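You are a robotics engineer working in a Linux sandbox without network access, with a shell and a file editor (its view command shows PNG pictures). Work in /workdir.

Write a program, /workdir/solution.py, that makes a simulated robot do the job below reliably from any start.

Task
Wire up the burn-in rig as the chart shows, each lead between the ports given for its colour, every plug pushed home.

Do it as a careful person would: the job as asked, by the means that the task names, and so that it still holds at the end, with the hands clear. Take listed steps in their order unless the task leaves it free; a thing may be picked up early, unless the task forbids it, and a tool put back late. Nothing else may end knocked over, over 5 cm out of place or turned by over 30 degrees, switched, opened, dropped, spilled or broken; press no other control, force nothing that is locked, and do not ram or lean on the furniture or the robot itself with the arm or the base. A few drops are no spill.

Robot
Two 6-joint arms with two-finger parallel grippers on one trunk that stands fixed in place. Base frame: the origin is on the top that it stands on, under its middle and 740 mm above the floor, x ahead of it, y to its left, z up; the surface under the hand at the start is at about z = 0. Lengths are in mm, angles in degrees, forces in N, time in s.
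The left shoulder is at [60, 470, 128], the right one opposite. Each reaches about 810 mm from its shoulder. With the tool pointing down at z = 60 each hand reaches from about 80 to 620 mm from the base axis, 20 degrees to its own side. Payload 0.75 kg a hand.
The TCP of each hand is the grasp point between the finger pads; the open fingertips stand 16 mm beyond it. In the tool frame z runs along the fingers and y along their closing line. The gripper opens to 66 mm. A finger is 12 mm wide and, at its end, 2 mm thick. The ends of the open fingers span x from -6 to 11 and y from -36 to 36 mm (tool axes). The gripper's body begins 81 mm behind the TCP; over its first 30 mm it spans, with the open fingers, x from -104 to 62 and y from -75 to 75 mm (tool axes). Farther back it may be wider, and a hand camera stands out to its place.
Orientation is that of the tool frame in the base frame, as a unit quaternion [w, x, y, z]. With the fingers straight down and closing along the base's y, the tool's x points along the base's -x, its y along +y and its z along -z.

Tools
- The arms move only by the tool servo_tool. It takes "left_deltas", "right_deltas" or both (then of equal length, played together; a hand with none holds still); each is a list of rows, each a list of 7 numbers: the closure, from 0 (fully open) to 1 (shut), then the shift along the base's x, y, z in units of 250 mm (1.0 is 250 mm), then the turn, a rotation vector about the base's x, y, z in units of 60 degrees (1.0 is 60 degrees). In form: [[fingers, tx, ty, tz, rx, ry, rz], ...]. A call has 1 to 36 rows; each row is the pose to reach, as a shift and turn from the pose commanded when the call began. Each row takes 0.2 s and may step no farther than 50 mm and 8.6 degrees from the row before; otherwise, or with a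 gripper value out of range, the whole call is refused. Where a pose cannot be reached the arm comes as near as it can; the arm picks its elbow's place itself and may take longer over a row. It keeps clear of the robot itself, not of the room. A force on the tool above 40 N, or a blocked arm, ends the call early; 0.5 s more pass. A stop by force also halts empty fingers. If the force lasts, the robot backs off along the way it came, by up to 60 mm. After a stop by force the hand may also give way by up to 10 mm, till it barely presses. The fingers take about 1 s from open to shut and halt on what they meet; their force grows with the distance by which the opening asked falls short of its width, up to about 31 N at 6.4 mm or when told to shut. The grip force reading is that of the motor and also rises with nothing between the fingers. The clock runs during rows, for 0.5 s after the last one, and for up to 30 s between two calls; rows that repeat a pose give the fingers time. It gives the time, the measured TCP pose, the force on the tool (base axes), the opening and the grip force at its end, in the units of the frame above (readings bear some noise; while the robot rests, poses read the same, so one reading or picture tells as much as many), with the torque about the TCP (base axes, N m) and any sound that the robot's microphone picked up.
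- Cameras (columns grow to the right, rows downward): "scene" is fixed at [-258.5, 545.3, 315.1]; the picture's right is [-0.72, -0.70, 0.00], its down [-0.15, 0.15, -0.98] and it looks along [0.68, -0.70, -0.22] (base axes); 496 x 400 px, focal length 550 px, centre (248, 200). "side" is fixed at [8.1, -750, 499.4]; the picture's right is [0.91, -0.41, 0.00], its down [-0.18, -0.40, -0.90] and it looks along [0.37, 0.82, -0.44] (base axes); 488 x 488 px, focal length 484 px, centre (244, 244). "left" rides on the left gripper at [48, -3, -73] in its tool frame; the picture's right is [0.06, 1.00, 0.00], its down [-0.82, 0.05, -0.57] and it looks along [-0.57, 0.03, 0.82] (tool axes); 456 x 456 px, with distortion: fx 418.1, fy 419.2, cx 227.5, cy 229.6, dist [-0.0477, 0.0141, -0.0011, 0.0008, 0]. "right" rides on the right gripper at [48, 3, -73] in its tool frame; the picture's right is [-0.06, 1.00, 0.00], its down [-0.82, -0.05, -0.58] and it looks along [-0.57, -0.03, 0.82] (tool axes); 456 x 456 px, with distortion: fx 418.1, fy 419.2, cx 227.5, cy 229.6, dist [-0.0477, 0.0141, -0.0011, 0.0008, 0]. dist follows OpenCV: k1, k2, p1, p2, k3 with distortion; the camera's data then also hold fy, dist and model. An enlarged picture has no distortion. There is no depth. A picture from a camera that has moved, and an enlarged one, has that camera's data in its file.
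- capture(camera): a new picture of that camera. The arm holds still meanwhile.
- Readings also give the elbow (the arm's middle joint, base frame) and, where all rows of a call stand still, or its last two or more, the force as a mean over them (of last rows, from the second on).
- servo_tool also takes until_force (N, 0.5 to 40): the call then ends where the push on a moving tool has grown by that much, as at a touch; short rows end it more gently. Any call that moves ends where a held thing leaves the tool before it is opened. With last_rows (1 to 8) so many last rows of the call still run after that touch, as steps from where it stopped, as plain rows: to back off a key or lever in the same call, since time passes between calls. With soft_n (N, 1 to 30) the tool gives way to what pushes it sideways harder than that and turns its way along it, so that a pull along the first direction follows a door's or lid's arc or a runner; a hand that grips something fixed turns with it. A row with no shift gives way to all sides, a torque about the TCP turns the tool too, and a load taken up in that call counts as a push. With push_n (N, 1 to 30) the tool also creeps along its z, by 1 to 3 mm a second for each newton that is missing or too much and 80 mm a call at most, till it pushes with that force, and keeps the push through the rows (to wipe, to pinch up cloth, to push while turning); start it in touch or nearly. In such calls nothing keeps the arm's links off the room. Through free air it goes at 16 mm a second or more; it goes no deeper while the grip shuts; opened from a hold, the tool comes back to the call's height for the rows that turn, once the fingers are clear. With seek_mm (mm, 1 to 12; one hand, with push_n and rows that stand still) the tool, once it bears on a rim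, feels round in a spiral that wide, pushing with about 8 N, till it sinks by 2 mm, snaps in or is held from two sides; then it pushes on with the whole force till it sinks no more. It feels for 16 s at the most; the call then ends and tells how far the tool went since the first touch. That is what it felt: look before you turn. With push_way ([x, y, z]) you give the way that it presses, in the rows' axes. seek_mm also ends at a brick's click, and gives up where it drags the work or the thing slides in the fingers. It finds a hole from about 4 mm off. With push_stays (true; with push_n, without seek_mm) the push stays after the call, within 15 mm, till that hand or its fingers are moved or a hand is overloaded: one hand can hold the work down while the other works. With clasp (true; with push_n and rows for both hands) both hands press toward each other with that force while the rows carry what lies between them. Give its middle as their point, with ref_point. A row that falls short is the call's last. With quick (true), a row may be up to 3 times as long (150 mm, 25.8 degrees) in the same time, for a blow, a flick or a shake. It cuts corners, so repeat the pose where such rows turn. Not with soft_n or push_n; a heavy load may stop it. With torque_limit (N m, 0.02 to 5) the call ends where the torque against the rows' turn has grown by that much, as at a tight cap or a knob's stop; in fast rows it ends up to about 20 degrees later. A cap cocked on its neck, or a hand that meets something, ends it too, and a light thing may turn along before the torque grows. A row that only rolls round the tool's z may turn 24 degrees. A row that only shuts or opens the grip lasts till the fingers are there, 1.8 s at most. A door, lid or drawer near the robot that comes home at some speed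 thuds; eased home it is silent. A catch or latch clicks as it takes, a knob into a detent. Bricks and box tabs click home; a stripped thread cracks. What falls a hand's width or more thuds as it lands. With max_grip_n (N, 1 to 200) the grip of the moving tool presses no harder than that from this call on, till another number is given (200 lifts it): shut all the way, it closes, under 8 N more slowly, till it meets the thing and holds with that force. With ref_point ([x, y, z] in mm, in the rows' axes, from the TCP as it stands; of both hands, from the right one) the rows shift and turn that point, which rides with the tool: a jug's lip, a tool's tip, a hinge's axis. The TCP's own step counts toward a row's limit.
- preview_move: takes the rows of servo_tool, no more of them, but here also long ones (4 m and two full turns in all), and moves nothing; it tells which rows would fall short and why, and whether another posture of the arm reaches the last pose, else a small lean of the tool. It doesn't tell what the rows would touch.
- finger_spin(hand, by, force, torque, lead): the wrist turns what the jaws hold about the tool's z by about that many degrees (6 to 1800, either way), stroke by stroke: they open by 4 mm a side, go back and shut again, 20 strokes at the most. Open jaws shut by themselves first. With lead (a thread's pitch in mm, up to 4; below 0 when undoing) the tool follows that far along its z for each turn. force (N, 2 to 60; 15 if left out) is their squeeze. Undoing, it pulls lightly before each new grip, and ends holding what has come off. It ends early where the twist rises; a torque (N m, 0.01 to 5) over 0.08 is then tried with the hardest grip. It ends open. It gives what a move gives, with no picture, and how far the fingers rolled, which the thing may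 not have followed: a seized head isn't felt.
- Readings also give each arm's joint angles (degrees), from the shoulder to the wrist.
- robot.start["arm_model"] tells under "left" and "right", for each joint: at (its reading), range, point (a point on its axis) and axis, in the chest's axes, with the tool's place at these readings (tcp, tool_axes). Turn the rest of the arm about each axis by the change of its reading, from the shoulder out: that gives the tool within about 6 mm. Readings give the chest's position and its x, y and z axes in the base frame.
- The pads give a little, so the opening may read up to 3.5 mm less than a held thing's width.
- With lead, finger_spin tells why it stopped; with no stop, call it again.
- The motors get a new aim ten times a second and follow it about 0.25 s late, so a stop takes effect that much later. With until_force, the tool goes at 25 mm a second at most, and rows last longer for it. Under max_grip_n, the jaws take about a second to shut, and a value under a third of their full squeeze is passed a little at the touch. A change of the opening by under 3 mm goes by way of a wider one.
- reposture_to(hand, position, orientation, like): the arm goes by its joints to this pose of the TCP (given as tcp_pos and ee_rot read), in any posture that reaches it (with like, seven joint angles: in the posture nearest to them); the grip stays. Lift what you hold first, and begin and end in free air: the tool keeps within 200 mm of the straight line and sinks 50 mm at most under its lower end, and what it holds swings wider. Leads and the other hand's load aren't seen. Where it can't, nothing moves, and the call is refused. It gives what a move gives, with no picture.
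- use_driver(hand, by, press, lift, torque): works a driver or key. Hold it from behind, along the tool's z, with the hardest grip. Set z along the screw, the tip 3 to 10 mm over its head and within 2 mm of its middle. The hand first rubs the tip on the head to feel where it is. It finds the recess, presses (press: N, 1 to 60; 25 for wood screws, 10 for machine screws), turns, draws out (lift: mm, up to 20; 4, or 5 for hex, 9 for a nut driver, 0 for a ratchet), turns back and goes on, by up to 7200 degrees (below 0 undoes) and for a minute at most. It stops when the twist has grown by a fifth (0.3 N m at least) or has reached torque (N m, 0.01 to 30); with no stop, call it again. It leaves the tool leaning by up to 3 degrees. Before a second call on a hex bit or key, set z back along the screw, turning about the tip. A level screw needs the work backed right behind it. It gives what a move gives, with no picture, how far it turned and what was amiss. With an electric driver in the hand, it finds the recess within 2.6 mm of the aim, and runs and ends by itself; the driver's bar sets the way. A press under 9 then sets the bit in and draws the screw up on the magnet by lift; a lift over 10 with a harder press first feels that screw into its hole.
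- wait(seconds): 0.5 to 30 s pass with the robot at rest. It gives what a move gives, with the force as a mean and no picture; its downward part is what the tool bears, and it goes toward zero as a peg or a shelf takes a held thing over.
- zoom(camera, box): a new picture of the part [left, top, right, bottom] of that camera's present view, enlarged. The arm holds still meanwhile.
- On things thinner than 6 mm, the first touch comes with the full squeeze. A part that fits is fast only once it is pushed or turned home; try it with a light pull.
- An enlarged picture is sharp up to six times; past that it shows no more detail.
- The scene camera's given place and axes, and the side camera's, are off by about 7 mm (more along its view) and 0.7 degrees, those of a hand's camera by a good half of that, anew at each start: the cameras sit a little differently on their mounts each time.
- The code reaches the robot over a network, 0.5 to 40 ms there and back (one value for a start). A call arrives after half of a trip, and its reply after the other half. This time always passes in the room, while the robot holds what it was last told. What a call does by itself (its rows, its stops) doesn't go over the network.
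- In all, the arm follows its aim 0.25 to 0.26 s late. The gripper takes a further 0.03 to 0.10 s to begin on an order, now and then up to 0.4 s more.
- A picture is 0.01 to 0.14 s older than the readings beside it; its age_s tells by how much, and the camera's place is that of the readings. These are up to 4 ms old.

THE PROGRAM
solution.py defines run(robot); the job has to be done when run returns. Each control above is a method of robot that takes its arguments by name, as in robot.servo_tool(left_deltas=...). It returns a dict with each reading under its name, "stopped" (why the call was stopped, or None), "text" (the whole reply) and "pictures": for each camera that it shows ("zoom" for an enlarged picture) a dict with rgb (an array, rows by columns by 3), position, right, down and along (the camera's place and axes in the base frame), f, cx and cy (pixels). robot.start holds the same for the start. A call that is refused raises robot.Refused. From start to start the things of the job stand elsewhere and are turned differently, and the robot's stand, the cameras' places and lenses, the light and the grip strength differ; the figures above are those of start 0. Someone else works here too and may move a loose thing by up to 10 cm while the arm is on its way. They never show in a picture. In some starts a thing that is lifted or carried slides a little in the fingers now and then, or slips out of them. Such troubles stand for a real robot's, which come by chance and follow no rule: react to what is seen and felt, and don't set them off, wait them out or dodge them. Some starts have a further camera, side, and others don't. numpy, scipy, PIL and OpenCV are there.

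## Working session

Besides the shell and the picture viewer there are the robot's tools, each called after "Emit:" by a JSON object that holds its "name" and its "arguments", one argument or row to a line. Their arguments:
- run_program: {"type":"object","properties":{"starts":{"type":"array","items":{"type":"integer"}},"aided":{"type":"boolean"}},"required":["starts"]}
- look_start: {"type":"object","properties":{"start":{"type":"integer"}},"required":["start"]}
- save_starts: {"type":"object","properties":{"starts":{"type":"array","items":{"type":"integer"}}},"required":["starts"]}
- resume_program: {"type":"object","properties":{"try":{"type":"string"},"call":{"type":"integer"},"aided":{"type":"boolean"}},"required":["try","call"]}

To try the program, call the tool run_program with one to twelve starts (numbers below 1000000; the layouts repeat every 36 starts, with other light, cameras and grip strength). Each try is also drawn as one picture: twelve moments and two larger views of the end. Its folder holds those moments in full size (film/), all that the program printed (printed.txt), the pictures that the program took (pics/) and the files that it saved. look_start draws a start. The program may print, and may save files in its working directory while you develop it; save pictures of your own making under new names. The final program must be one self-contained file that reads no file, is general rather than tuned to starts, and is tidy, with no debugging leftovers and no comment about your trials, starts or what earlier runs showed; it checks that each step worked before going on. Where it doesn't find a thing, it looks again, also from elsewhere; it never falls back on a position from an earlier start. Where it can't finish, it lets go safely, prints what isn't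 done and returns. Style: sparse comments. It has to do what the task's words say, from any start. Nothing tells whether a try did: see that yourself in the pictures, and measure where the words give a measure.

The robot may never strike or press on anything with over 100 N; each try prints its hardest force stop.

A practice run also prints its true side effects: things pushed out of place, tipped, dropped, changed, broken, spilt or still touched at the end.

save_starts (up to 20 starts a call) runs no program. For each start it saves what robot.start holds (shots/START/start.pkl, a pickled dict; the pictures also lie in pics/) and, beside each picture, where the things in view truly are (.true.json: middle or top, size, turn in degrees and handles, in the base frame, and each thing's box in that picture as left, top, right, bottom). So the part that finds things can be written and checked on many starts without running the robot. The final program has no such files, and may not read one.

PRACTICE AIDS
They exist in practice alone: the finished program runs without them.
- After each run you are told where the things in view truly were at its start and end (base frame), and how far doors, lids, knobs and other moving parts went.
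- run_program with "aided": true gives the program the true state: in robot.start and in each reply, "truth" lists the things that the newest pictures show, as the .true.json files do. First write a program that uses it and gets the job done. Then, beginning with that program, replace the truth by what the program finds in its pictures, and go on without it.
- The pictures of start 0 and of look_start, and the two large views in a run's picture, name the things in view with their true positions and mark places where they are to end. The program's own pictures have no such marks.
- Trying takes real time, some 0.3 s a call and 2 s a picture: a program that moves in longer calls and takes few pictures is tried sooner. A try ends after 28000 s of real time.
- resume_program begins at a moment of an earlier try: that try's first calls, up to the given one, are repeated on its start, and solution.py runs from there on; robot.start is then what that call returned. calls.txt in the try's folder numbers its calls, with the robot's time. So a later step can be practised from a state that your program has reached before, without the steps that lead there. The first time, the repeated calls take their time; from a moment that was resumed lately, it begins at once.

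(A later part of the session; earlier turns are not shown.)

```bash
cd /workdir && cat src/c_arm.py src/d_plug.py
```

```text
def finger_points(gap, depths):
    """Points along the outer edges of both fingers, in the hand's frame."""
    return np.array([[x, side * (gap / 2 + THICKENING * d), TIP_Z - d] for side in (-1, 1) for d in depths
                     for x in (TIP_FRONT - WIDENING * d, TIP_BACK + WIDENING * d)])


BULK = np.vstack([lattice((-104, -50, 0, 62), (-75, -25, 25, 75), (-81, -111)).reshape(-1, 3),
                  lattice([66], (-30, 0, 30), [-60])[0, :, 0], lattice([82], (-30, 0, 30), [-80])[0, :, 0]])


def skyline(P):
    """How high the rig, the units on its docks and the chart behind it stand under some points."""
    x, y = P[..., 0], P[..., 1]
    return np.maximum(np.select([x > 16, x > -3], [64, RIG_TOP + 1]) * (abs(y) < 295), (x - 95) * 4)


def headroom(T, gap, margin=8):
    """How far a hand at this pose is above the bench and the rig; its body and camera keep a margin."""
    fingers, bulk = carry(T, finger_points(gap, range(0, 90, 6))), carry(T, BULK)
    plugs = 30 * (bulk[:, 0] > -50)
    return min((fingers[:, 2] - skyline(fingers)).min(), (bulk[:, 2] - np.maximum(skyline(bulk), plugs)).min() - margin)


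class Arm:
    """One arm: its kinematics, its calibration against the rig, and moves that allow for joint friction."""

    JOINTS = [0, 1, 3, 4, 5, 6]
    # spread of the unknowns: base pose, camera mount, joint zeros, joint gains
    SPREAD = np.r_[300, 300, 6, 0.5, 0.5, 15, 3, 3, 3, 0.4, 0.4, 0.4, 1, 0.7, 0.7, 2, 2, 2, [0.005] * 6]
    # why the arm trails its command: offset of the commanded pose, joint friction, sag, and a rest that drifts
    LAG = np.r_[[0] * 6, 0.17, 0.97, 0.46, 0.19, 0.24, 0.26, 0.28, 0.13, 0.3, [0] * 6]
    LAG_SPREAD = np.r_[2, 2, 3, 1.2, 1, 0.3, 0.04, 0.15, 0.08, 0.05, 0.06, 0.05, 0.05, 0.05, 0.3, [0.05] * 6]
    STIFFNESS = np.array([1.7, 4.5, 4.5, 2, 3, 2])

    def __init__(self, robot, side):
        self.robot, self.side, self.sign = robot, side, 1 if side == 'left' else -1
        start = robot.start
        model = start['arm_model'][side]
        chest = pose(start['chest position'], np.array(start['chest axes']).T)
        self.home = np.array(model['at'])[self.JOINTS]
        self.limits = np.array(model['range'])[self.JOINTS]
        self.points = carry(chest, model['point'])[self.JOINTS]
        axes = np.array(model['axis'])[self.JOINTS] @ chest[:3, :3].T
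        self.axes = axes / norm(axes)[:, None]
        self.tool = pose(carry(chest, model['tcp']),
                         Rotation.from_matrix(chest[:3, :3] @ np.array(model['tool_axes']).T).as_matrix())
        self.opening, self.heard = GAP, set()
        self.read(start)
        self.command = moved(self.reported, 8 * Z)
        self.lag, self.lag_spread = self.LAG.copy(), np.diag(self.LAG_SPREAD ** 2)
        self.mount = inverse(self.reported) @ View(start['pictures'][side]).reported
        self.camera_in_hand = self.mount
        self.fixes, self.x = [], np.zeros(len(self.SPREAD))

    def chain(self, q):
        """The TCP's pose in the base frame and its Jacobian."""
        T, axes, points = np.eye(4), [], []
        for axis, point, angle in zip(self.axes, self.points, q - self.home):
            axes.append(T[:3, :3] @ axis)
            points.append(carry(T, point))
            R = turn(axis * angle)
            T = T @ pose(point - R @ point, R)
        T = T @ self.tool
        return T, np.r_[np.radians(np.cross(axes, T[:3, 3] - points)).T, np.transpose(axes)]

    def camera(self, q):
        """The camera's calibrated pose, with its Jacobians for the joints and for the calibration."""
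        x, q0 = self.x, q - self.home
        T, J = self.chain(q + x[12:18] + x[18:] * q0)
        B = turn(x[3:6])
        T = pose(x[:3], B) @ T
        C = T @ moved(self.mount, x[6:12])
        spin = B @ J[3:]
        J = np.r_[B @ J[:3] + np.radians(np.cross(spin.T, C[:3, 3] - T[:3, 3])).T, spin]
        base = np.eye(6)
        base[:3, 3:] = np.radians(np.cross(np.eye(3), C[:3, 3] - x[:3])).T
        return C, J, np.c_[base, np.kron(np.eye(2), T[:3, :3]), J, J * q0]

    def hand_at(self, q):
        C, J, _ = self.camera(q)
        H = C @ inverse(self.camera_in_hand)
        return H, np.r_[J[:3] + np.radians(np.cross(J[3:].T, H[:3, 3] - C[:3, 3])).T, J[3:]]

    @property
    def base(self):
        return pose(self.x[:3], turn(self.x[3:6]))

    @property
    def hand(self):
        return self.hand_at(self.q)[0]

    def solve(self, T, q, model=None):
        """Joint angles near q for a pose, and what is left of the distance."""
        q, weight = np.array(q, float), np.array([1, 1, 1, 4, 4, 4.0])
        for _ in range(30):
            now, J = (model or self.hand_at)(q)
            miss, J = between(now, T) * weight, J * weight[:, None]
            if norm(miss) < 0.005:
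                break
            step = np.linalg.solve(J.T @ J + 1e-3 * np.eye(6), J.T @ miss)
            q += step * min(1, 20 / abs(step).max())
        return q, norm(miss)

    def posture(self, T, elbow=36):
        """Joint angles for a pose, or None if it is not comfortably within reach."""
        wrist = carry(inverse(self.base) @ T @ inverse(self.tool), self.points[4])
        if norm(wrist - self.points[1]) > 615 or norm(wrist[:2]) < 115 or carry(inverse(self.base), T[:3, 3])[0] < 120:
            return None
        facing = np.degrees(np.arctan2(-T[0, 1], T[1, 1]))
        q, miss = self.solve(T, [50, 15, 95, 0, 70, 50 + self.sign * facing])
        q[5] = wrap(q[5])
        inside = (q > self.limits[:, 0] + 5).all() and (q < self.limits[:, 1] - 5).all()
        return q if miss < 0.1 and inside and elbow < q[2] < 150 and q[4] > 15 and abs(q[3]) < 100 else None

    def reaches(self, *poses):
        return all(self.posture(T) is not None for T in poses)

    def read(self, reply):
        self.reply = reply
        w, *v = reply[self.side + '_ee_rot']
        self.reported = pose(reply[self.side + '_tcp_pos'], Rotation.from_quat([*v, w]).as_matrix())
        self.q = self.solve(self.reported, np.array(reply[self.side + '_joint angles'])[self.JOINTS], self.chain)[0]
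        self.gap, self.force = reply[self.side + '_finger_gap'], np.array(reply[self.side + '_ft_force'])
        self.listen(reply)

    def listen(self, reply):
        """A plug snaps as it goes home and pops as it comes out."""
        for line in reply.get('text', '').splitlines():
            self.heard |= {sound for sound in ('snap', 'pop') if line.startswith('heard') and sound in line}
        return reply

    def calibrate(self, view, information):
        spread = np.linalg.inv(information) + np.diag([0.2, 0.2, 0.2, 0.05, 0.05, 0.05]) ** 2
        if not self.fixes:
            base = view.T @ inverse(view.reported)
            self.x[:6] = between(np.eye(4), base)
        self.fixes.append((view.q, view.T, np.linalg.cholesky(np.linalg.inv(spread)).T))
        for _ in range(4 if len(self.fixes) < 6 else 1):
            H, g = np.diag(self.SPREAD ** -2), -self.x / self.SPREAD ** 2
            for q, T, W in self.fixes[-80:]:
                C, _, G = self.camera(q)
                A, r = W @ G, W @ between(C, T)
                weight = 1 / (1 + r @ r / 60) if len(self.fixes) > 8 else 1
                H, g = H + weight * A.T @ A, g + weight * A.T @ r
            self.x = self.x + np.linalg.solve(H, g)

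    def view(self, picture):
        view = View(picture)
        view.q = self.solve(view.reported @ inverse(self.mount), self.q, self.chain)[0]
        view.T = self.camera(view.q)[0]
        view.hand = view.T @ inverse(self.camera_in_hand)
        view.hide_fingers(self.gap)
        return view

    def look(self, picture=None):
        """A picture from the hand's camera, which also refines the calibration where it shows the rig."""
        view = self.view(picture or self.listen(self.robot.capture(camera=self.side))['pictures'][self.side])
        if self.fixes:
            view.marks, information = locate(view, (30, 5, 3) if len(self.fixes) < 5 else (6, 3))
        else:
            view.marks, information = search_rig(view)
        if len(view.marks) >= 5:
            self.calibrate(view, information)
        view.T = self.camera(view.q)[0]
        view.hand = view.T @ inverse(self.camera_in_hand)
        return view

    def vantage(self, place, distance, lean, yaw):
        """The pose of the hand whose camera sees a place from this direction, or None if it cannot go there."""
        R = attitude(lean - 27, yaw)
        T = pose(place - distance * attitude(lean, yaw)[:, 2] - R @ self.camera_in_hand[:3, 3], R)
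        return T if headroom(T, GAP) > 30 and self.reaches(T) else None

    def find_fingers(self, views):
        """Place the camera on the hand by the open fingertips in its pictures."""
        pixels = finger_corners(views)
        tips = np.array([[x, y, TIP_Z] for y in (-GAP / 2, GAP / 2) for x in (TIP_FRONT, TIP_BACK)])
        guess = moved(self.mount, np.r_[0, 0, 0, self.x[9:12]])
        fit = least_squares(lambda d: np.r_[(views[0].px(tips, moved(guess, d)) - pixels).ravel() / 0.5,
                                            d / [6, 6, 6, 0.3, 0.3, 0.3]], np.zeros(6))
        if abs(fit.fun).max() > 4:
            return False
        self.camera_in_hand = moved(guess, fit.x)
        return True

    def send(self, poses):
        """Command poses one after the other, in steps that the servo allows."""
        rows = []
        for A, B in zip([self.command, *poses], poses):
            d = between(A, B)
            n = 1 + int(max(norm(d[:3]) / 49, norm(d[3:]) / 8.2))
            rows += [between(self.command, moved(A, d * k / n)) for k in range(1, n + 1)]
        rows = np.array(rows[:36])
        deltas = np.insert(rows / [250, 250, 250, 60, 60, 60], 0, max(1 - self.opening / GAP, 0), axis=1)
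        self.read(self.robot.servo_tool(**{self.side + '_deltas': deltas.tolist()}))
        self.command = moved(self.command, rows[-1])
        if self.reply['stopped']:
            self.command = self.aim(self.q, np.zeros(6))
            self.lag_spread[:6, :6] += np.diag([10, 10, 10, 2, 2, 2]) ** 2

    def lag_terms(self, q, way):
        T, J = self.chain(q)
        lever = np.degrees(J[2] - 100 * np.radians(np.cross(J[3:].T, T[:3, 2])[:, 2])) / 100
        return np.c_[-np.linalg.pinv(J) @ block_diag(np.eye(3), T[:3, :3]), np.diag(way),
                     np.diag(lever)[:, [1, 2, 4]], np.eye(6)]

    def aim(self, q, way):
        """The pose to command for the joints to come to rest at q, sliding in the given ways."""
        return self.chain(q + self.lag_terms(q, way) @ self.lag)[0]

    def short_of(self, q):
        return norm((self.hand_at(q)[0] - self.hand)[:3, 3])

    def follow(self, path, hold, touch):
        """Run through joint angles, and learn from where the arm ends up unless a miss of touch mm means contact."""
        steps = np.diff([self.q, *path], axis=0)
        ways = np.tanh(steps / 0.03)
        aims = [self.aim(q, way) for q, way in zip(path, ways)]
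        self.send(aims + aims[-1:] * hold)
        if self.reply['stopped'] or self.short_of(path[-1]) >= touch:
            return
        P, H, miss = self.lag_spread, self.lag_terms(path[-1], ways[-1]), path[-1] - self.q
        kept = np.r_[[1] * 15, [np.exp(-0.05 - abs(steps.sum(0)).max() / 20)] * 6]
        P = P * np.outer(kept, kept) + np.diag((1 - kept ** 2) * 0.12 ** 2)
        miss, self.lag = miss + H @ (self.lag * (1 - kept)), self.lag * kept
        noise = 0.1 + min(0.15, 0.05 * abs(steps[-1]).max()) + self.LAG[6:12] * np.exp(-abs(steps[-2:].sum(0)) / 0.08)
        S = H @ P @ H.T + np.diag(noise ** 2)
        if miss @ np.linalg.solve(S, miss) > 60:
            P[:6, :6] += np.diag([10, 10, 10, 2, 2, 2]) ** 2
            S = H @ P @ H.T + np.diag(noise ** 2)
        gain = np.linalg.solve(S, H @ P).T
        self.lag, self.lag_spread = self.lag + gain @ miss, P - gain @ H @ P
        self.command = pose(self.command[:3, 3] + self.lag[:3], self.command[:3, :3] @ turn(self.lag[3:6]))
        self.lag[:6] = 0

    def line(self, A, B, q, speed):
        d = between(A, B)
        n = int(np.ceil(max(norm(d[:3]) / (0.2 * speed), norm(d[3:]) / 6, 0.5)))
        path = []
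        for k in range(1, n + 1):
            q, miss = self.solve(moved(A, d * k / n), q)
            if miss > 0.5:
                raise Trouble('out of reach')
            path.append(q)
        return path

    def play(self, path, hold=0, touch=np.inf):
        for k in range(0, len(path), 30):
            self.follow(np.array(path[k:k + 30]), hold if k + 30 >= len(path) else 0, touch)
            if self.reply['stopped']:
                raise Trouble(f'the {self.side} arm was stopped: {self.reply["stopped"]}')
        if self.short_of(path[-1]) > 30:
            raise Trouble(f'the {self.side} arm fell short')

    def move(self, *poses, speed=150, hold=0, touch=np.inf):
        """Go in straight lines through poses of the hand."""
        path = [self.q]
        for A, B in zip([self.hand, *poses], poses):
            path += self.line(A, B, path[-1], speed)
        self.play(path[1:], hold, touch)

    def travel(self, T, speed=190, above=45):
        """Go to a pose by the joints, well above the bench and the rig on the way."""
        goal = self.posture(T, elbow=25)
        if goal is None:
            raise Trouble('out of reach')
        shares = np.linspace(0, 1, 25)
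        path = self.q + (goal - self.q) * shares[:, None]
        poses = [self.hand_at(q)[0] for q in path]
        room = np.array([headroom(P, max(self.gap, self.opening), -20) for P in poses])
        wanted = np.minimum(above, np.minimum(room[0] + 150 * shares, room[-1] + 150 * (1 - shares)))
        lifts = (np.maximum(wanted - room, 0)[:, None] - 200 * abs(shares - shares[:, None])).max(0)
        path = [self.q, *(self.solve(moved(P, Z * up), q)[0] for P, q, up in zip(poses, path, lifts)), goal]
        poses = [self.hand_at(q)[0] for q in path]
        steps = np.array([between(A, B) for A, B in zip(poses, poses[1:])])
        times = np.r_[0, np.cumsum(np.max([norm(steps[:, :3]) / (0.2 * speed), norm(steps[:, 3:]) / 6,
                                           abs(np.diff(path, axis=0)).max(1) / 12], 0) + 1e-6)]
        ticks = np.cumsum([0.5, *[1] * int(times[-1]), 0.5, 0.2])
        ticks *= times[-1] / ticks[-1]
        self.play(np.transpose([np.interp(ticks, times, q) for q in np.transpose(path)]), hold=1)

    def arrive(self, T, way, run=4.0):
        """Come to a pose with a short run-up along way, so that every joint slides in from a known side."""
        q = self.solve(T, self.q)[0]
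        d = q - self.solve(moved(T, -run * way), q)[0]
        d = np.sign(d) * np.maximum(abs(d), [0.2, 0.35, 0.35, 0.4, 0.4, 0.4])
        lead_in = self.line(self.hand, self.hand_at(q - 1.15 * d)[0], self.q, 50)
        self.play([*lead_in, *(q - d * np.array([1.15, 0.55, 0.2, 0])[:, None])])
        return between(self.hand, T)

    def press(self, T, force):
        """Aim at a pose and lean on whatever is in the way with a further force."""
        q = self.solve(T, self.q)[0]
        give = np.degrees(self.hand_at(q)[1][:3]).T @ force / 1000 / self.STIFFNESS
        way = np.tanh((q - self.solve(moved(T, -unit(force)), q)[0]) / 0.03)
        goal = between(self.command, self.aim(q + give, way))
        self.send([moved(self.command, goal * share) for share in (0.35, 0.7, 1, 1)])

    def grip(self, opening):
        self.opening = opening
        self.send([self.command])


class Plug:
    """A plug at pose T: origin where the metal tip leaves the body, x along the tip, y across the wide side."""

    def __init__(self, colour, kind, T):
        self.colour, self.kind, self.T = colour, kind, T
        self.length, self.width, self.height, self.radius, self.tip = PLUGS[kind]
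        self.core = np.array([self.length, self.width, self.height]) / 2 - self.radius
        self.centre = -X * self.length / 2
        self.middle, self.tail = carry(T, [self.centre, -X * (self.length + BOOT)])
        self.spine = carry(T, np.linspace(0, -self.length, 4)[:, None] * X)[:, :2]
        self.yaw = np.degrees(np.arctan2(T[1, 0], T[0, 0]))
        self.dip = 30 * (T[2, 0] < -0.35)
        # the hand cants with a flat plug that is rolled; the higher and steeper the plug, the farther it can
        self.roll = wrap(2 * np.degrees(np.arctan2(*T[2, 1:3]))) / 2 * ('usb' in kind)
        limit = min(6 + 3 * self.middle[2], 45) + self.dip / 3
        self.on_edge = 'usb' in kind and abs(self.roll) > limit + 24
        rolled = abs(self.roll) > 22 and not self.on_edge
        self.cants = {np.sign(self.roll) * min(abs(self.roll) - less, limit) for less in (0, 12, 22) if rolled}
        self.breadth = self.height if self.on_edge else self.width
        self.match, self.fill, self.port = 0.0, 0.0, None

    def at(self, T):
        return Plug(self.colour, self.kind, T)

    def lying(self, tail, heading):
        R = turn(Z * np.degrees(np.arctan2(heading[1], heading[0])))
        return self.at(pose([*tail, self.height / 2] + R[:, 0] * (self.length + BOOT), R))

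    def shifted(self, d):
        """Its pose after a small move about its middle, in its own axes."""
        R = turn(d[3:])
        return self.T @ pose(d[:3] + self.centre - R @ self.centre, R)

    @cached_property
    def skin(self):
        """Points all over its body and boot."""
        P = lattice(np.linspace(-1, 1, 13), *[np.linspace(-1, 1, 5)] * 2).reshape(-1, 3)
        P = P[abs(P).max(1) == 1] * (self.core + self.radius)
        inner = P.clip(-self.core, self.core)
        boot = lattice(-self.length - np.arange(2, BOOT + 1, 2), (-2, 2), (-2, 2)).reshape(-1, 3)
        return carry(self.T, np.vstack([self.centre + inner + self.radius * unit(P - inner), boot]))

    def boot_radius(self, x):
        return np.interp(x + self.length, [-BOOT, 0], [2.2, 3.2])

    def clearance(self, P):
        """Distance of points in its own frame from its body and boot."""
        out = abs(P - self.centre) - self.core
        body = norm(np.maximum(out, 0)) + np.minimum(out.max(-1), 0) - self.radius
        x = np.clip(P[..., 0], -self.length - BOOT, -self.length)
        return np.minimum(body, norm(P - x[..., None] * X) - self.boot_radius(x))

    def outline(self, eye, step):
        """Points and normals of its outline as seen from eye, all in its own frame."""
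        corners = self.centre + self.core * lattice(*[(-1, 1)] * 3).reshape(8, 3)
        along = unit(self.centre - eye)
        flat = (corners - eye) / ((corners - eye) @ along)[:, None] @ np.linalg.svd([along])[2][1:].T
        a = corners[cv2.convexHull(flat.astype(np.float32), returnPoints=False).ravel()]
        b = np.roll(a, -1, 0)
        n = unit(np.cross(a - eye, b - eye))
        n *= np.sign(((a - self.centre) * n).sum(1, keepdims=True))
        points, normals = [a], [unit(n + np.roll(n, 1, 0))]
        for k, count in enumerate(np.ceil(norm(b - a) / step).astype(int)):
            points.append(a[k] + (b[k] - a[k]) * (np.arange(count)[:, None] + 0.5) / count)
            normals.append(np.tile(n[k], (count, 1)))
        normals = np.vstack(normals)
        points = np.vstack(points) + self.radius * normals
        x = np.arange(-self.length - BOOT + 1, -self.length - 1, step)[:, None]
        for side in unit(np.cross([X, -X], eye)):
            points = np.vstack([points, x * X + self.boot_radius(x) * side])
            normals = np.vstack([normals, 0 * x + side])
        rays = (points + normals)[:, None] + unit(points - eye)[:, None] * np.arange(-21, 22, 3)[:, None]
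        free = self.clearance(rays).min(1) > 0.5
        return points[free], normals[free]

    def edges(self, view, reach):
        """Outline points and normals, where the picture shows them within reach mm, and mm per pixel across."""
        P, N = self.outline(carry(inverse(self.T), view.T[:3, 3]), 1.2)
        uv = view.px(carry(self.T, P))
        n = view.px(carry(self.T, P + N)) - uv
        shown = view.shows(uv + n) & view.shows(uv - n)
        P, N, uv, n = P[shown], N[shown], uv[shown], n[shown]
        steps = np.linspace(-reach, reach, 41)
        profiles = sample(view.contrasts[self.colour], uv[:, None] + steps[:, None] * n[:, None])
        fall = -np.gradient(profiles, steps, axis=1)
        k = (fall * (1 - 0.5 * (steps / reach) ** 2)).argmax(1).clip(1, 39)
        before, top, after = (fall[np.arange(len(k)), k + i] for i in (-1, 0, 1))
        uv = uv + n * (steps[k] + peak(before, top, after).clip(-1, 1) * reach / 20)[:, None]
        return P, N, uv, n / norm(n)[:, None] ** 2 * ramp(top, 0.08, 0.4)[:, None]

    def fitted(self, views, spread, reaches=(3.5, 2, 1.2)):
        """The plug moved, by about spread at most, to where its outline meets the edges in the views."""
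        d, plug = np.zeros(6), self
        for reach in reaches:
            edges = [plug.edges(view, reach) for view in views]

            def misses(d):
                T = self.shifted(d)
                return np.concatenate([((v.px(carry(T, P)) - uv) * n).sum(1) for v, (P, _, uv, n) in zip(views, edges)])

            miss = misses(d)
            J = np.array([misses(d + e) - miss for e in np.eye(6) * 0.05]).T / 0.05
            prior = np.diag((0.5 / np.array(spread)) ** 2)
            for scale in reach * np.array([0.6, 0.4, 0.3, 0.2, 0.2, 0.2]):
                W = J.T / (1 + (miss / scale) ** 2)
                step = -np.linalg.solve(W @ J + prior, W @ miss + prior @ d)
                d, miss = d + step, miss + J @ step
            plug = self.at(self.shifted(d))
        sharp, weight = np.hstack([[norm(n) > 0, 1 + 2.5 * abs(N[:, 0])] for _, N, _, n in edges])
        plug.match = (sharp * weight) @ (abs(miss) < 0.5) / max(weight.sum(), 50)
        plug.fill = plug.filled(views)
        return plug

    def filled(self, views):
        """How well its body and its boot show in its colour, where nothing else is in front."""
        body = self.centre + self.core * lattice(np.linspace(-1, 1, 9), *[(-1, 0, 1)] * 2).reshape(-1, 3)
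        boot = -X * np.arange(self.length + 2, self.length + BOOT + 4)[:, None]
        shares = []
        for P in (carry(self.T, body), carry(self.T, boot)):
            own, bare, shown = sum(np.array([sample(v.paints[self.colour], v.px(P)), sample(v.bare, v.px(P)),
                                             np.ones(len(P))]) @ v.shows(v.px(P)) for v in views)
            shares.append((own / max(own + bare, 0.7 * shown, 0.7 * len(P)), 1 - bare / max(shown, 1)))
        return min(shares[0][0], 1.3 * shares[1][1])

    @property
    def score(self):
        return self.match * self.fill - 0.06 * abs(self.T[2, 1]) * ('usb' in self.kind)


def seated_in(port):
    plug = Plug(next(c for c in COLOURS if port in CHART[c]), PORTS[port][0], socket(port))
    plug.port = port
    return plug


def spot(views, colour, kind, place, lean, lift):
    """The best match for a plug that leans like this near a place, lift mm above the bench, and how good it is."""
    plug = Plug(colour, kind, pose(R=lean))
    z, rise = abs(lean[2]) @ plug.core + plug.radius, (plug.tail - plug.middle)[2]
    levels = np.linspace(min(1.5 - z, rise), max(z - 1.5, rise), 3 + int(abs(rise) / 2.5))
    grid = lattice(np.arange(-plug.length - BOOT, 5, 2), np.arange(-16, 16.1, 1.6), [0]).reshape(-1, 3)
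    turns = np.array([turn(Z * yaw) for yaw in range(0, 360, 12)])
    shifts = lattice(*[np.arange(-10, 11, 2.5)] * 2, [z + lift]).reshape(-1, 3) + [*place[:2], 0]
    cells = (grid - plug.centre) @ turns.transpose(0, 2, 1)
    cells = (cells[:, None, :, :2] + (shifts[:, None, :2] - place[:2]) + 48)[..., ::-1].astype(np.float32)
    score = weight = 0
    for view in views:
        uv = view.px(lattice(*[np.arange(-48, 49)] * 2, [z + lift])[:, :, 0] + [*place[:2], 0])
        shown = view.shows(uv)
        seen = shown[34:63, 34:63].mean()
        if seen < 0.5:
            continue
        rays = (view.T[:3, 3] - shifts.mean(0)) @ turns
        rays = grid[:, None] + (rays / rays[:, 2:])[:, None, None] * levels[:, None]
        gap = plug.clearance((rays - plug.centre) @ lean + plug.centre).min(-1)
        inside = ramp(gap, 0.5, -1) * np.where(grid[:, 0] < -plug.length - 2, 2, 1)
        around = ramp(gap, 0, 1.5) * (gap < 4)
        own, bare = (sample(sample(image, uv) * shown, cells) for image in (view.paints[colour], view.bare))
        score = score + ((own - bare) @ inside[..., None] - own @ around[..., None])[..., 0] / inside.sum(1).mean()
        weight += seen
    if not weight:
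        return plug, 0.0
    k, j = np.unravel_index(score.argmax(), score.shape)
    return plug.at(pose(shifts[j] - turns[k] @ plug.middle, turns[k] @ lean)), score[k, j] / weight


def blobs(views, colour, middle, reach):
    """Places on the bench where the views show a lump of this colour."""
    grid = lattice(np.arange(max(middle[0] - reach, -420), min(middle[0] + reach, -8), 1.5),
                   np.arange(middle[1] - reach, middle[1] + reach, 1.5), [5])[:, :, 0]
    total = count = 0
    for view in views:
        uv = view.px(grid)
        shown = view.shows(uv) * ramp(unit(view.T[:3, 3] - grid)[..., 2], 0.4, 0.6)
        total, count = total + sample(view.paints[colour], uv) * shown, count + shown
    paint = total / np.maximum(count, 0.8)
    lumps = cv2.GaussianBlur(paint, (0, 0), 3.5) - cv2.GaussianBlur(paint, (0, 0), 12)
    tops = (lumps == ndimage.maximum_filter(lumps, 13)) & (lumps > 0.26)
    return grid[tops][np.argsort(-lumps[tops])][:6]


def best_views(views, place):
    around = place + lattice((-15, 15), (-15, 15), [0])
    return sorted(views, key=lambda view: -view.merit(around).mean())[:3]


def refitted(views, plug):
    steep = abs(plug.T[2, 0]) > 0.4
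    return plug.fitted(best_views(views, plug.middle), [5, 5, 5, 10, 10, 10] if steep else [5, 5, 2, 8, 4, 10])


def likeliest(views, colour, kinds, middle, reach, known, taken):
    """The best match, if any, among the known plugs, else among plugs lying, propped or hanging at lumps of colour."""
    def fits(plugs):
        plugs = (refitted(views, plug) for plug in plugs)
        return [p for p in plugs if p.score > 0.3 and all(norm(p.middle - q.middle) > 9 for q in taken)]

    found, askew = fits(p for p in known if p.kind in kinds), (0, 45, 90, 135)
    stances = (0, 0, (0, 90)), (3, 0, askew), (11, 0, askew), (3, 32, askew), (5, 55, askew), (6, -30, askew)
    places = [] if any(p.score > 0.78 for p in found) else blobs(views, colour, middle, reach)
    for (lift, dip, rolls), place in product(stances, places):
        if any(p.score > (0.55 if dip else 0.78) for p in found):
            break
        spots = [spot(best_views(views, place), colour, kind, place, turn(Y * dip) @ turn(X * roll), lift)
                 for kind in set(kinds) for roll in (rolls if 'usb' in kind else [0])]
        found += fits(plug for plug, score in spots if score > 0.3)
    best = max(found, key=lambda p: p.score, default=None)
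    if best and 'usb' in best.kind and best.middle[2] > best.height / 2 + 1.5:
        found += fits(best.at(best.T @ pose(R=turn(X * roll))) for roll in (-35, 35))
    return max(found, key=lambda p: p.score, default=None)


def find_plugs(views, colour, kinds, middle, reach, known):
    """The likeliest plugs of this colour and these kinds within reach of a place."""
    plugs, rest, kinds = [], views, list(kinds)
    while kinds and (plug := likeliest(rest, colour, kinds, middle, reach, known, plugs)):
        plugs.append(plug)
        kinds.remove(plug.kind)
        rest = [view.without(plugs) for view in views]
    if len(plugs) == 2 and norm(plugs[0].middle - plugs[1].middle) < 40:
        plugs[0] = refitted([view.without(plugs[1:]) for view in views], plugs[0])
    return plugs
```

```bash
cd /workdir && cat src/f_bench.py; cat dev/w6.py
```

```text
def blend(views, images, P):
    """What the images show at some points, going mostly by the nearest and steepest view; 0 where none does."""
    total, weight = 0, 1e-9
    for view, image in zip(views, images):
        share = view.merit(P)[..., None] ** 8
        total, weight = total + share * sample(image, view.px(P)), weight + share
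    return total / weight


def trace(views, plugs):
    """Points along the cable from one plug to the other, by way of its farthest bend."""
    grid = lattice(np.arange(-420, -4, 2), np.arange(-450, 470, 2), [0])[:, :, 0]
    node, grid = np.arange(grid[..., 0].size).reshape(grid.shape[:2]), grid.reshape(-1, 3)
    away = np.array([norm((grid - p.tail)[:, :2]) for p in plugs])
    heights = [np.interp(d, [0, 40, 110], [p.tail[2], 0.75 * p.tail[2], 2.5]) for d, p in zip(away, plugs)]
    grid[:, 2] = np.max(heights, 0)
    own, bare = blend(views, [np.dstack([v.paints[plugs[0].colour], v.bare]) for v in views], grid).T
    cost = 0.1 + 2 * (1 - own) ** 2 + 25 * bare ** 4
    i = np.concatenate([n.ravel() for n in (node[:-1], node[:, :-1], node[:-1, :-1], node[:-1, 1:])])
    j = np.concatenate([n.ravel() for n in (node[1:], node[:, 1:], node[1:, 1:], node[1:, :-1])])

    def ways_to(end):
        graph = coo_matrix(((cost[i] + cost[j]) / 2 * norm(grid[i] - grid[j]), (i, j)), [len(cost)] * 2)
        return dijkstra(graph, directed=False, indices=end, return_predecessors=True)

    ends, legs = away.argmin(1), []
    bend = (away.min(0) - 0.7 * sum(ways_to(end)[0] for end in ends)).argmax()
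    for end in ends:
        onward, leg = ways_to(end)[1], [bend]
        while leg[-1] != end:
            leg.append(onward[leg[-1]])
        cost += ndimage.binary_dilation(np.isin(node, leg), np.ones((3, 3))).ravel()
        legs.append(grid[leg])
    return np.vstack([legs[0][:0:-1], legs[1]])


def evened(points):
    """A cable's course on the bench, in equal steps."""
    points = ndimage.gaussian_filter1d(points[:, :2], 1.5, axis=0, mode='nearest')
    length = np.r_[0, np.cumsum(norm(np.diff(points, axis=0)))]
    return np.transpose([np.interp(np.linspace(0, length[-1], 37), length, x) for x in points.T])


def wedge(a, b):
    return a[..., 0] * b[..., 1] - a[..., 1] * b[..., 0]


def crossings(a, b):
    """Where two courses cross, and in which sense."""
    da, db, offset = np.diff(a, axis=0)[:, None], np.diff(b, axis=0), b[:-1] - a[:-1, None]
    sense = wedge(da, db) + 1e-9
    s, t = wedge(offset, db) / sense, wedge(offset, da) / sense
    hit = (s >= 0) & (s < 1) & (t >= 0) & (t < 1)
    return (a[:-1, None] + s[..., None] * da)[hit], np.sign(sense[hit])


def distance(points, course):
    """How near each point comes to a course."""
    start, step = course[:-1], np.diff(course, axis=0)
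    offset = points[..., None, :] - start
    share = ((offset * step).sum(-1) / np.maximum((step * step).sum(-1), 1e-6)).clip(0, 1)
    return norm(offset - share[..., None] * step).min(-1)


def crowds(other, plug):
    """How much another plug is in the way of the fingers; one in a port is up where they are thick."""
    widths = (plug.width + other.width) / 2
    if norm(other.middle - plug.middle) > 60:
        return 0
    if other.port:
        return 2.5 * ramp(abs(other.middle[1] - plug.middle[1]) - widths, 26, 12) * ramp(plug.middle[0], -62, -38)
    return 1.5 * ramp(distance(plug.spine[1:], np.array([other.spine[0], other.tail[:2]])).min() - widths, 11, 2)


class Lead:
    """A lead as it lies or would lie: its two plugs and the course of its cable from the first to the second."""

    def __init__(self, plugs, course, strain=0.0):
        self.colour, self.plugs, self.course, self.strain = plugs[0].colour, plugs, course, strain
        self.loose, self.bend = [p for p in plugs if not p.port], course[len(course) // 2]

    def after(self, plug, goal):
        """The lead once a plug has been moved. The springy cable settles into an arch, with loose plugs in line."""
        plugs = [goal if p is plug else p for p in self.plugs]
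        tails, k = np.array([p.tail[:2] for p in plugs]), plugs.index(goal)
        mate, chord = plugs[1 - k], tails[1] - tails[0]
        span = np.clip(norm(chord), 20, LEAD - 25)
        if not mate.port:
            tails[1 - k] = tails[k] + span * unit(tails[1 - k] - tails[k])
        side = np.sign(wedge(self.course[-1] - self.course[0], self.bend - self.course[0]))
        bulge = unit(chord)[::-1] * [-side, side]
        twist, height = ramp(bulge[0], -0.2, 0.4), np.sqrt((LEAD - 14) ** 2 - span ** 2) / 2
        rise = height * (1 - abs(np.linspace(-1, 1, 150)[:, None]) ** (1 + 260 / span))
        arch = evened(np.linspace(*tails, 150) + (bulge if twist < 1 else -bulge) * rise)
        sheared = self.course + np.linspace(*(tails - self.course[[0, -1]]), len(arch))
        course = sheared + (arch - sheared) * max(ramp(norm(goal.tail - plug.tail), 20, 120), bool(goal.port))
        plugs = [p if p.port else p.lying(tail, tail - near) for p, tail, near in zip(plugs, tails, course[[7, -8]])]
        strain = 2.5 * twist + 1.5 * ramp(norm(chord), LEAD - 80, LEAD + 10) + (0 if mate.port else crowds(goal, mate))
        return Lead(plugs, course, strain)

    @cached_property
    def ways(self):
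        """Each way to plug it in, the best first: what speaks against it, the moves, and the lead as it ends up."""
        found = []
        for plug, port in product(self.loose, CHART[self.colour]):
            if plug.kind == PORTS[port][0] and port not in [p.port for p in self.plugs]:
                lead = self.after(plug, seated_in(port))
                found += [(lead.strain + cost, [(plug, port), *moves], end) for cost, moves, end in lead.ways]
        return sorted(found, key=lambda way: way[0]) or [(0, [], self)]

    @property
    def errands(self):
        """Each loose plug with the port that it had best go to."""
        (first, port), *rest = self.ways[0][1]
        return [(plug, port if plug is first else rest[0][1]) for plug in self.loose]

    def hinders(self, plug):
        return 1.5 * ramp(distance(plug.spine, self.course), 20, 6).mean() + sum(crowds(p, plug) for p in self.plugs)


def drag(lead, outcome, other, net, count):
    """How badly another loose lead is disturbed when one that passes under it is moved."""
    shift = outcome.course - lead.course
    towards = ramp(unit(shift.mean(0)) @ unit((other.course - lead.course).mean(0)), -0.5, 0.3)
    return ((0.25 + 0.75 * towards) * min(count, 2) + 1.2 * abs(net)) * ramp(norm(shift).mean(), 5, 100)


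@lru_cache(512)
def clash(first, second, net, count):
    """What speaks against finishing a lead before another, which it passes under count times, net on balance."""
    done = first.ways[0][2]
    senses = crossings(done.course, second.course)[1]
    far = ramp(norm(done.bend - second.ways[0][2].bend), 180, 330)
    covered = sum(map(done.hinders, second.loose))
    linked = 1 if senses.sum() != net else min(0.3 * (len(senses) > 0) + 0.3 * covered, 1)
    return (sum(map(second.hinders, first.loose)) + drag(first, done, second, net, count) + covered
            + (0.3 + 3.5 * far) * linked)


@lru_cache
def orders(n):
    """All orders of n things, and for each which thing comes before which."""
    orders = np.array(list(permutations(range(n))))
    ranks = orders.argsort(1)
    return orders, ranks[:, :, None] < ranks[:, None, :]


class Layout:
    """All the leads by colour. under[a, b] tells how often lead a passes under lead b: on balance, and in all."""

    def __init__(self, leads, under):
        self.leads, self.under = leads, under

    def others(self, lead):
        return [other for other in self.leads.values() if other.colour != lead.colour]

    def after(self, lead):
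        """The layout once a lead has been brought to lie like this, its plug carried over all the others."""
        under = self.under.copy()
        for other in self.others(lead):
            (net, count), senses = under[lead.colour, other.colour], crossings(lead.course, other.course)[1]
            under[lead.colour, other.colour] = net, min(count, max(len(senses), abs(net)))
            under[other.colour, lead.colour] = net - senses.sum(), max(len(senses) - count, abs(net - senses.sum()))
        return Layout({**self.leads, lead.colour: lead}, under)

    @cached_property
    def outlook(self):
        """For each unfinished lead, how much the leads hinder each other in the best order that begins with it."""
        todo = [lead for lead in self.leads.values() if lead.loose]
        table = {a: [clash(a, b, *self.under[a.colour, b.colour]) if a is not b else 0 for b in todo]
                 for a in self.leads.values()}
        sequences, before = orders(len(todo))
        costs = (before * [table[a] for a in todo]).sum((1, 2)) + sum(sum(table[a]) for a in table if not a.loose)
        return {lead: costs[sequences[:, 0] == k].min() for k, lead in enumerate(todo)}

    def places(self, plug, shifts):
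        """Ways to lay a plug elsewhere, the best first: what speaks against it, how much it eases the job, the plug."""
        lead, found = self.leads[plug.colour], []
        others = self.others(lead)
        for tail in plug.tail[:2] + shifts.reshape(-1, 2):
            new = lead.after(plug, plug.lying(tail, X))
            laid = new.plugs[lead.plugs.index(plug)]
            if -250 < laid.middle[0] < -45 and -300 < laid.middle[1] < 350 and new.strain < 3:
                mess = (min(self.after(new).outlook.values()) + new.strain + 0.5 * sum(o.hinders(laid) for o in others)
                        + sum(drag(lead, new, o, *self.under[lead.colour, o.colour]) for o in others if o.loose)
                        + sum((p.yaw / 100) ** 2 for p in new.loose) + norm(tail - plug.tail[:2]) / 600)
                ease = min(self.outlook.values()) - mess - max(new.ways[0][0] - lead.ways[0][0], 0)
                found.append((mess + new.ways[0][0], ease, laid))
        return sorted(found, key=lambda place: place[0])


class Bench:
    """What is known of the leads: the loose plugs, those in their ports, and how the cables run."""

    def __init__(self):
        self.loose, self.seated, self.courses = [], {}, {}
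        self.under = dict.fromkeys(permutations(COLOURS, 2), (0, 0))

    def open_ports(self, colour):
        return [port for port in CHART[colour] if port not in self.seated]

    def plugs(self, colour=None):
        return [p for p in [*self.seated.values(), *self.loose] if colour in (None, p.colour)]

    def missing(self):
        return [colour for colour in COLOURS if len(self.plugs(colour)) < 2]

    def note(self, views, middle, reach):
        """Bring the list of loose plugs up to date around a place."""
        old, self.loose = self.loose, []
        for colour in filter(self.open_ports, COLOURS):
            kinds = [PORTS[port][0] for port in self.open_ports(colour)]
            known = [p for p in old if p.colour == colour]
            shown = [p for p in known if norm(p.middle[:2] - middle[:2]) < reach
                     and sum(v.shows(v.px(p.skin)).mean() for v in views) > 0.9]
            found = [p for p in find_plugs(views, colour, kinds, middle, reach, shown)
                     if p.score > (0.45 if any(norm(p.middle - q.middle) < 5 for q in shown) else 0.55)]
            rated = [(p.score, p) for p in found]
            rated += [(0.7 * p.score, p) for p in known
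                      if p not in shown and all(norm(p.middle - q.middle) > 9 for q in found)]
            rated.sort(key=lambda entry: -entry[0])
            for kind in sorted(set(kinds)):
                self.loose += [p for _, p in rated if p.kind == kind][:kinds.count(kind)]

    def follow_cables(self, views):
        """Trace every lead whose ends are known, and see which is on top where they cross."""
        traces = {colour: trace(views, self.plugs(colour)) for colour in COLOURS if colour not in self.missing()}
        self.courses = {colour: evened(points) for colour, points in traces.items()}

        def hidden(a, b, places):
            own, foreign = blend(views, [np.dstack([v.paints[a], v.paints[b]]) for v in views], traces[a]).T
            near = 1 / (1 + (norm(traces[a][:, :2] - places[:, None]) / 8) ** 3)
            return near @ np.maximum(1.3 * foreign - own, 0)

        self.under = dict.fromkeys(self.under, (0, 0))
        for a, b in permutations(traces, 2):
            places, senses = crossings(self.courses[a], self.courses[b])
            if len(places):
                below = hidden(a, b, places) > hidden(b, a, places)
                self.under[a, b] = senses[below].sum(), below.sum()

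    def layout(self):
        """The leads as they lie now. One whose cable has not been traced is taken to run straight back from a plug."""
        leads = {}
        for colour in filter(self.plugs, COLOURS):
            plugs = self.plugs(colour)
            course = self.courses.get(colour, plugs[0].tail[:2] - np.linspace(0, 100, 37)[:, None] * plugs[0].T[:2, 0])
            if len(plugs) == 1:
                plugs.append(plugs[0].lying(max(course[[0, -1]], key=lambda end: norm(end - plugs[0].tail[:2])), X))
                plugs[1].port = 'unknown'
            tails = np.array([p.tail[:2] for p in plugs])
            if norm(tails - course[[0, -1]]).sum() > norm(tails - course[[-1, 0]]).sum():
                plugs.reverse()
            leads[colour] = Lead(plugs, course)
        return Layout(leads, self.under)

    def tautens(self, place, shift):
        """Whether fingers that make this shift low over the bench could drag a finished lead out of its ports."""
        way = np.array([place, place + shift + 12 * unit(shift)])[:, :2]
        return any(not self.open_ports(colour) and distance(course, way).min() < 15
                   and norm(course[[0, -1]] - way[1]).sum() > max(LEAD - 25, norm(course[[0, -1]] - way[0]).sum())
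                   for colour, course in self.courses.items())

    def move(self, plug, goal):
        layout = self.layout()
        lead = layout.leads[plug.colour].after(plug, goal)
        self.courses[plug.colour], self.under = lead.course, layout.after(lead).under
        self.loose = [p for p in self.loose if p.colour != plug.colour] + lead.loose
        if goal.port:
            self.seated[goal.port] = goal


from sm import *
def sh(p): return f"{p.middle.round(1)} y{p.yaw:.0f} r{np.degrees(np.arctan2(p.T[2,1],p.T[2,2])):.0f} p{np.degrees(np.arcsin(p.T[2,0])):.0f} s{p.score:.2f} edge {p.on_edge}"
for run,ns in (('033_start380820',(221,234,247,260,273,299)),('036_start295644',(74,87,113))):
    L,S_,A=surveys(run)
    J=Job.__new__(Job); J.arms=[]
    for a in next(e for e in A if e['tag']=='arms')['arms']:
        arm=Arm.__new__(Arm); arm.__dict__.update(a); J.arms.append(arm)
    for e in A:
        if e['tag']=='clutter' and e['n'] in ns:
            ps=[Plug(*p) for p in e['plugs']]; p=ps.pop(e['target'])
            V=[opened(L[n]).without(ps) for n in e['views']]
            p=find_plugs(V,'blue',['usb-c'],p.middle,100,[p])[0]
            C=Clutter(V,p.middle,[p,*ps]); G=J.grasps(J.arms[1],p,'LOGGER USB',C); g=next(g for g in G if g.firm)
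            print(run,e['n'],sh(p),f'| cant {g.cant:.0f} tilt {g.tilt} gap {g.gap} cost {g.cost:.1f} harm {g.harm:.1f} serves',serves(J.arms[1],as_held(p,g),'LOGGER USB'),'mid in hand',carry(inverse(g.T),p.middle).round(1),'room',headroom(g.T,g.gap,3).round(1))
```

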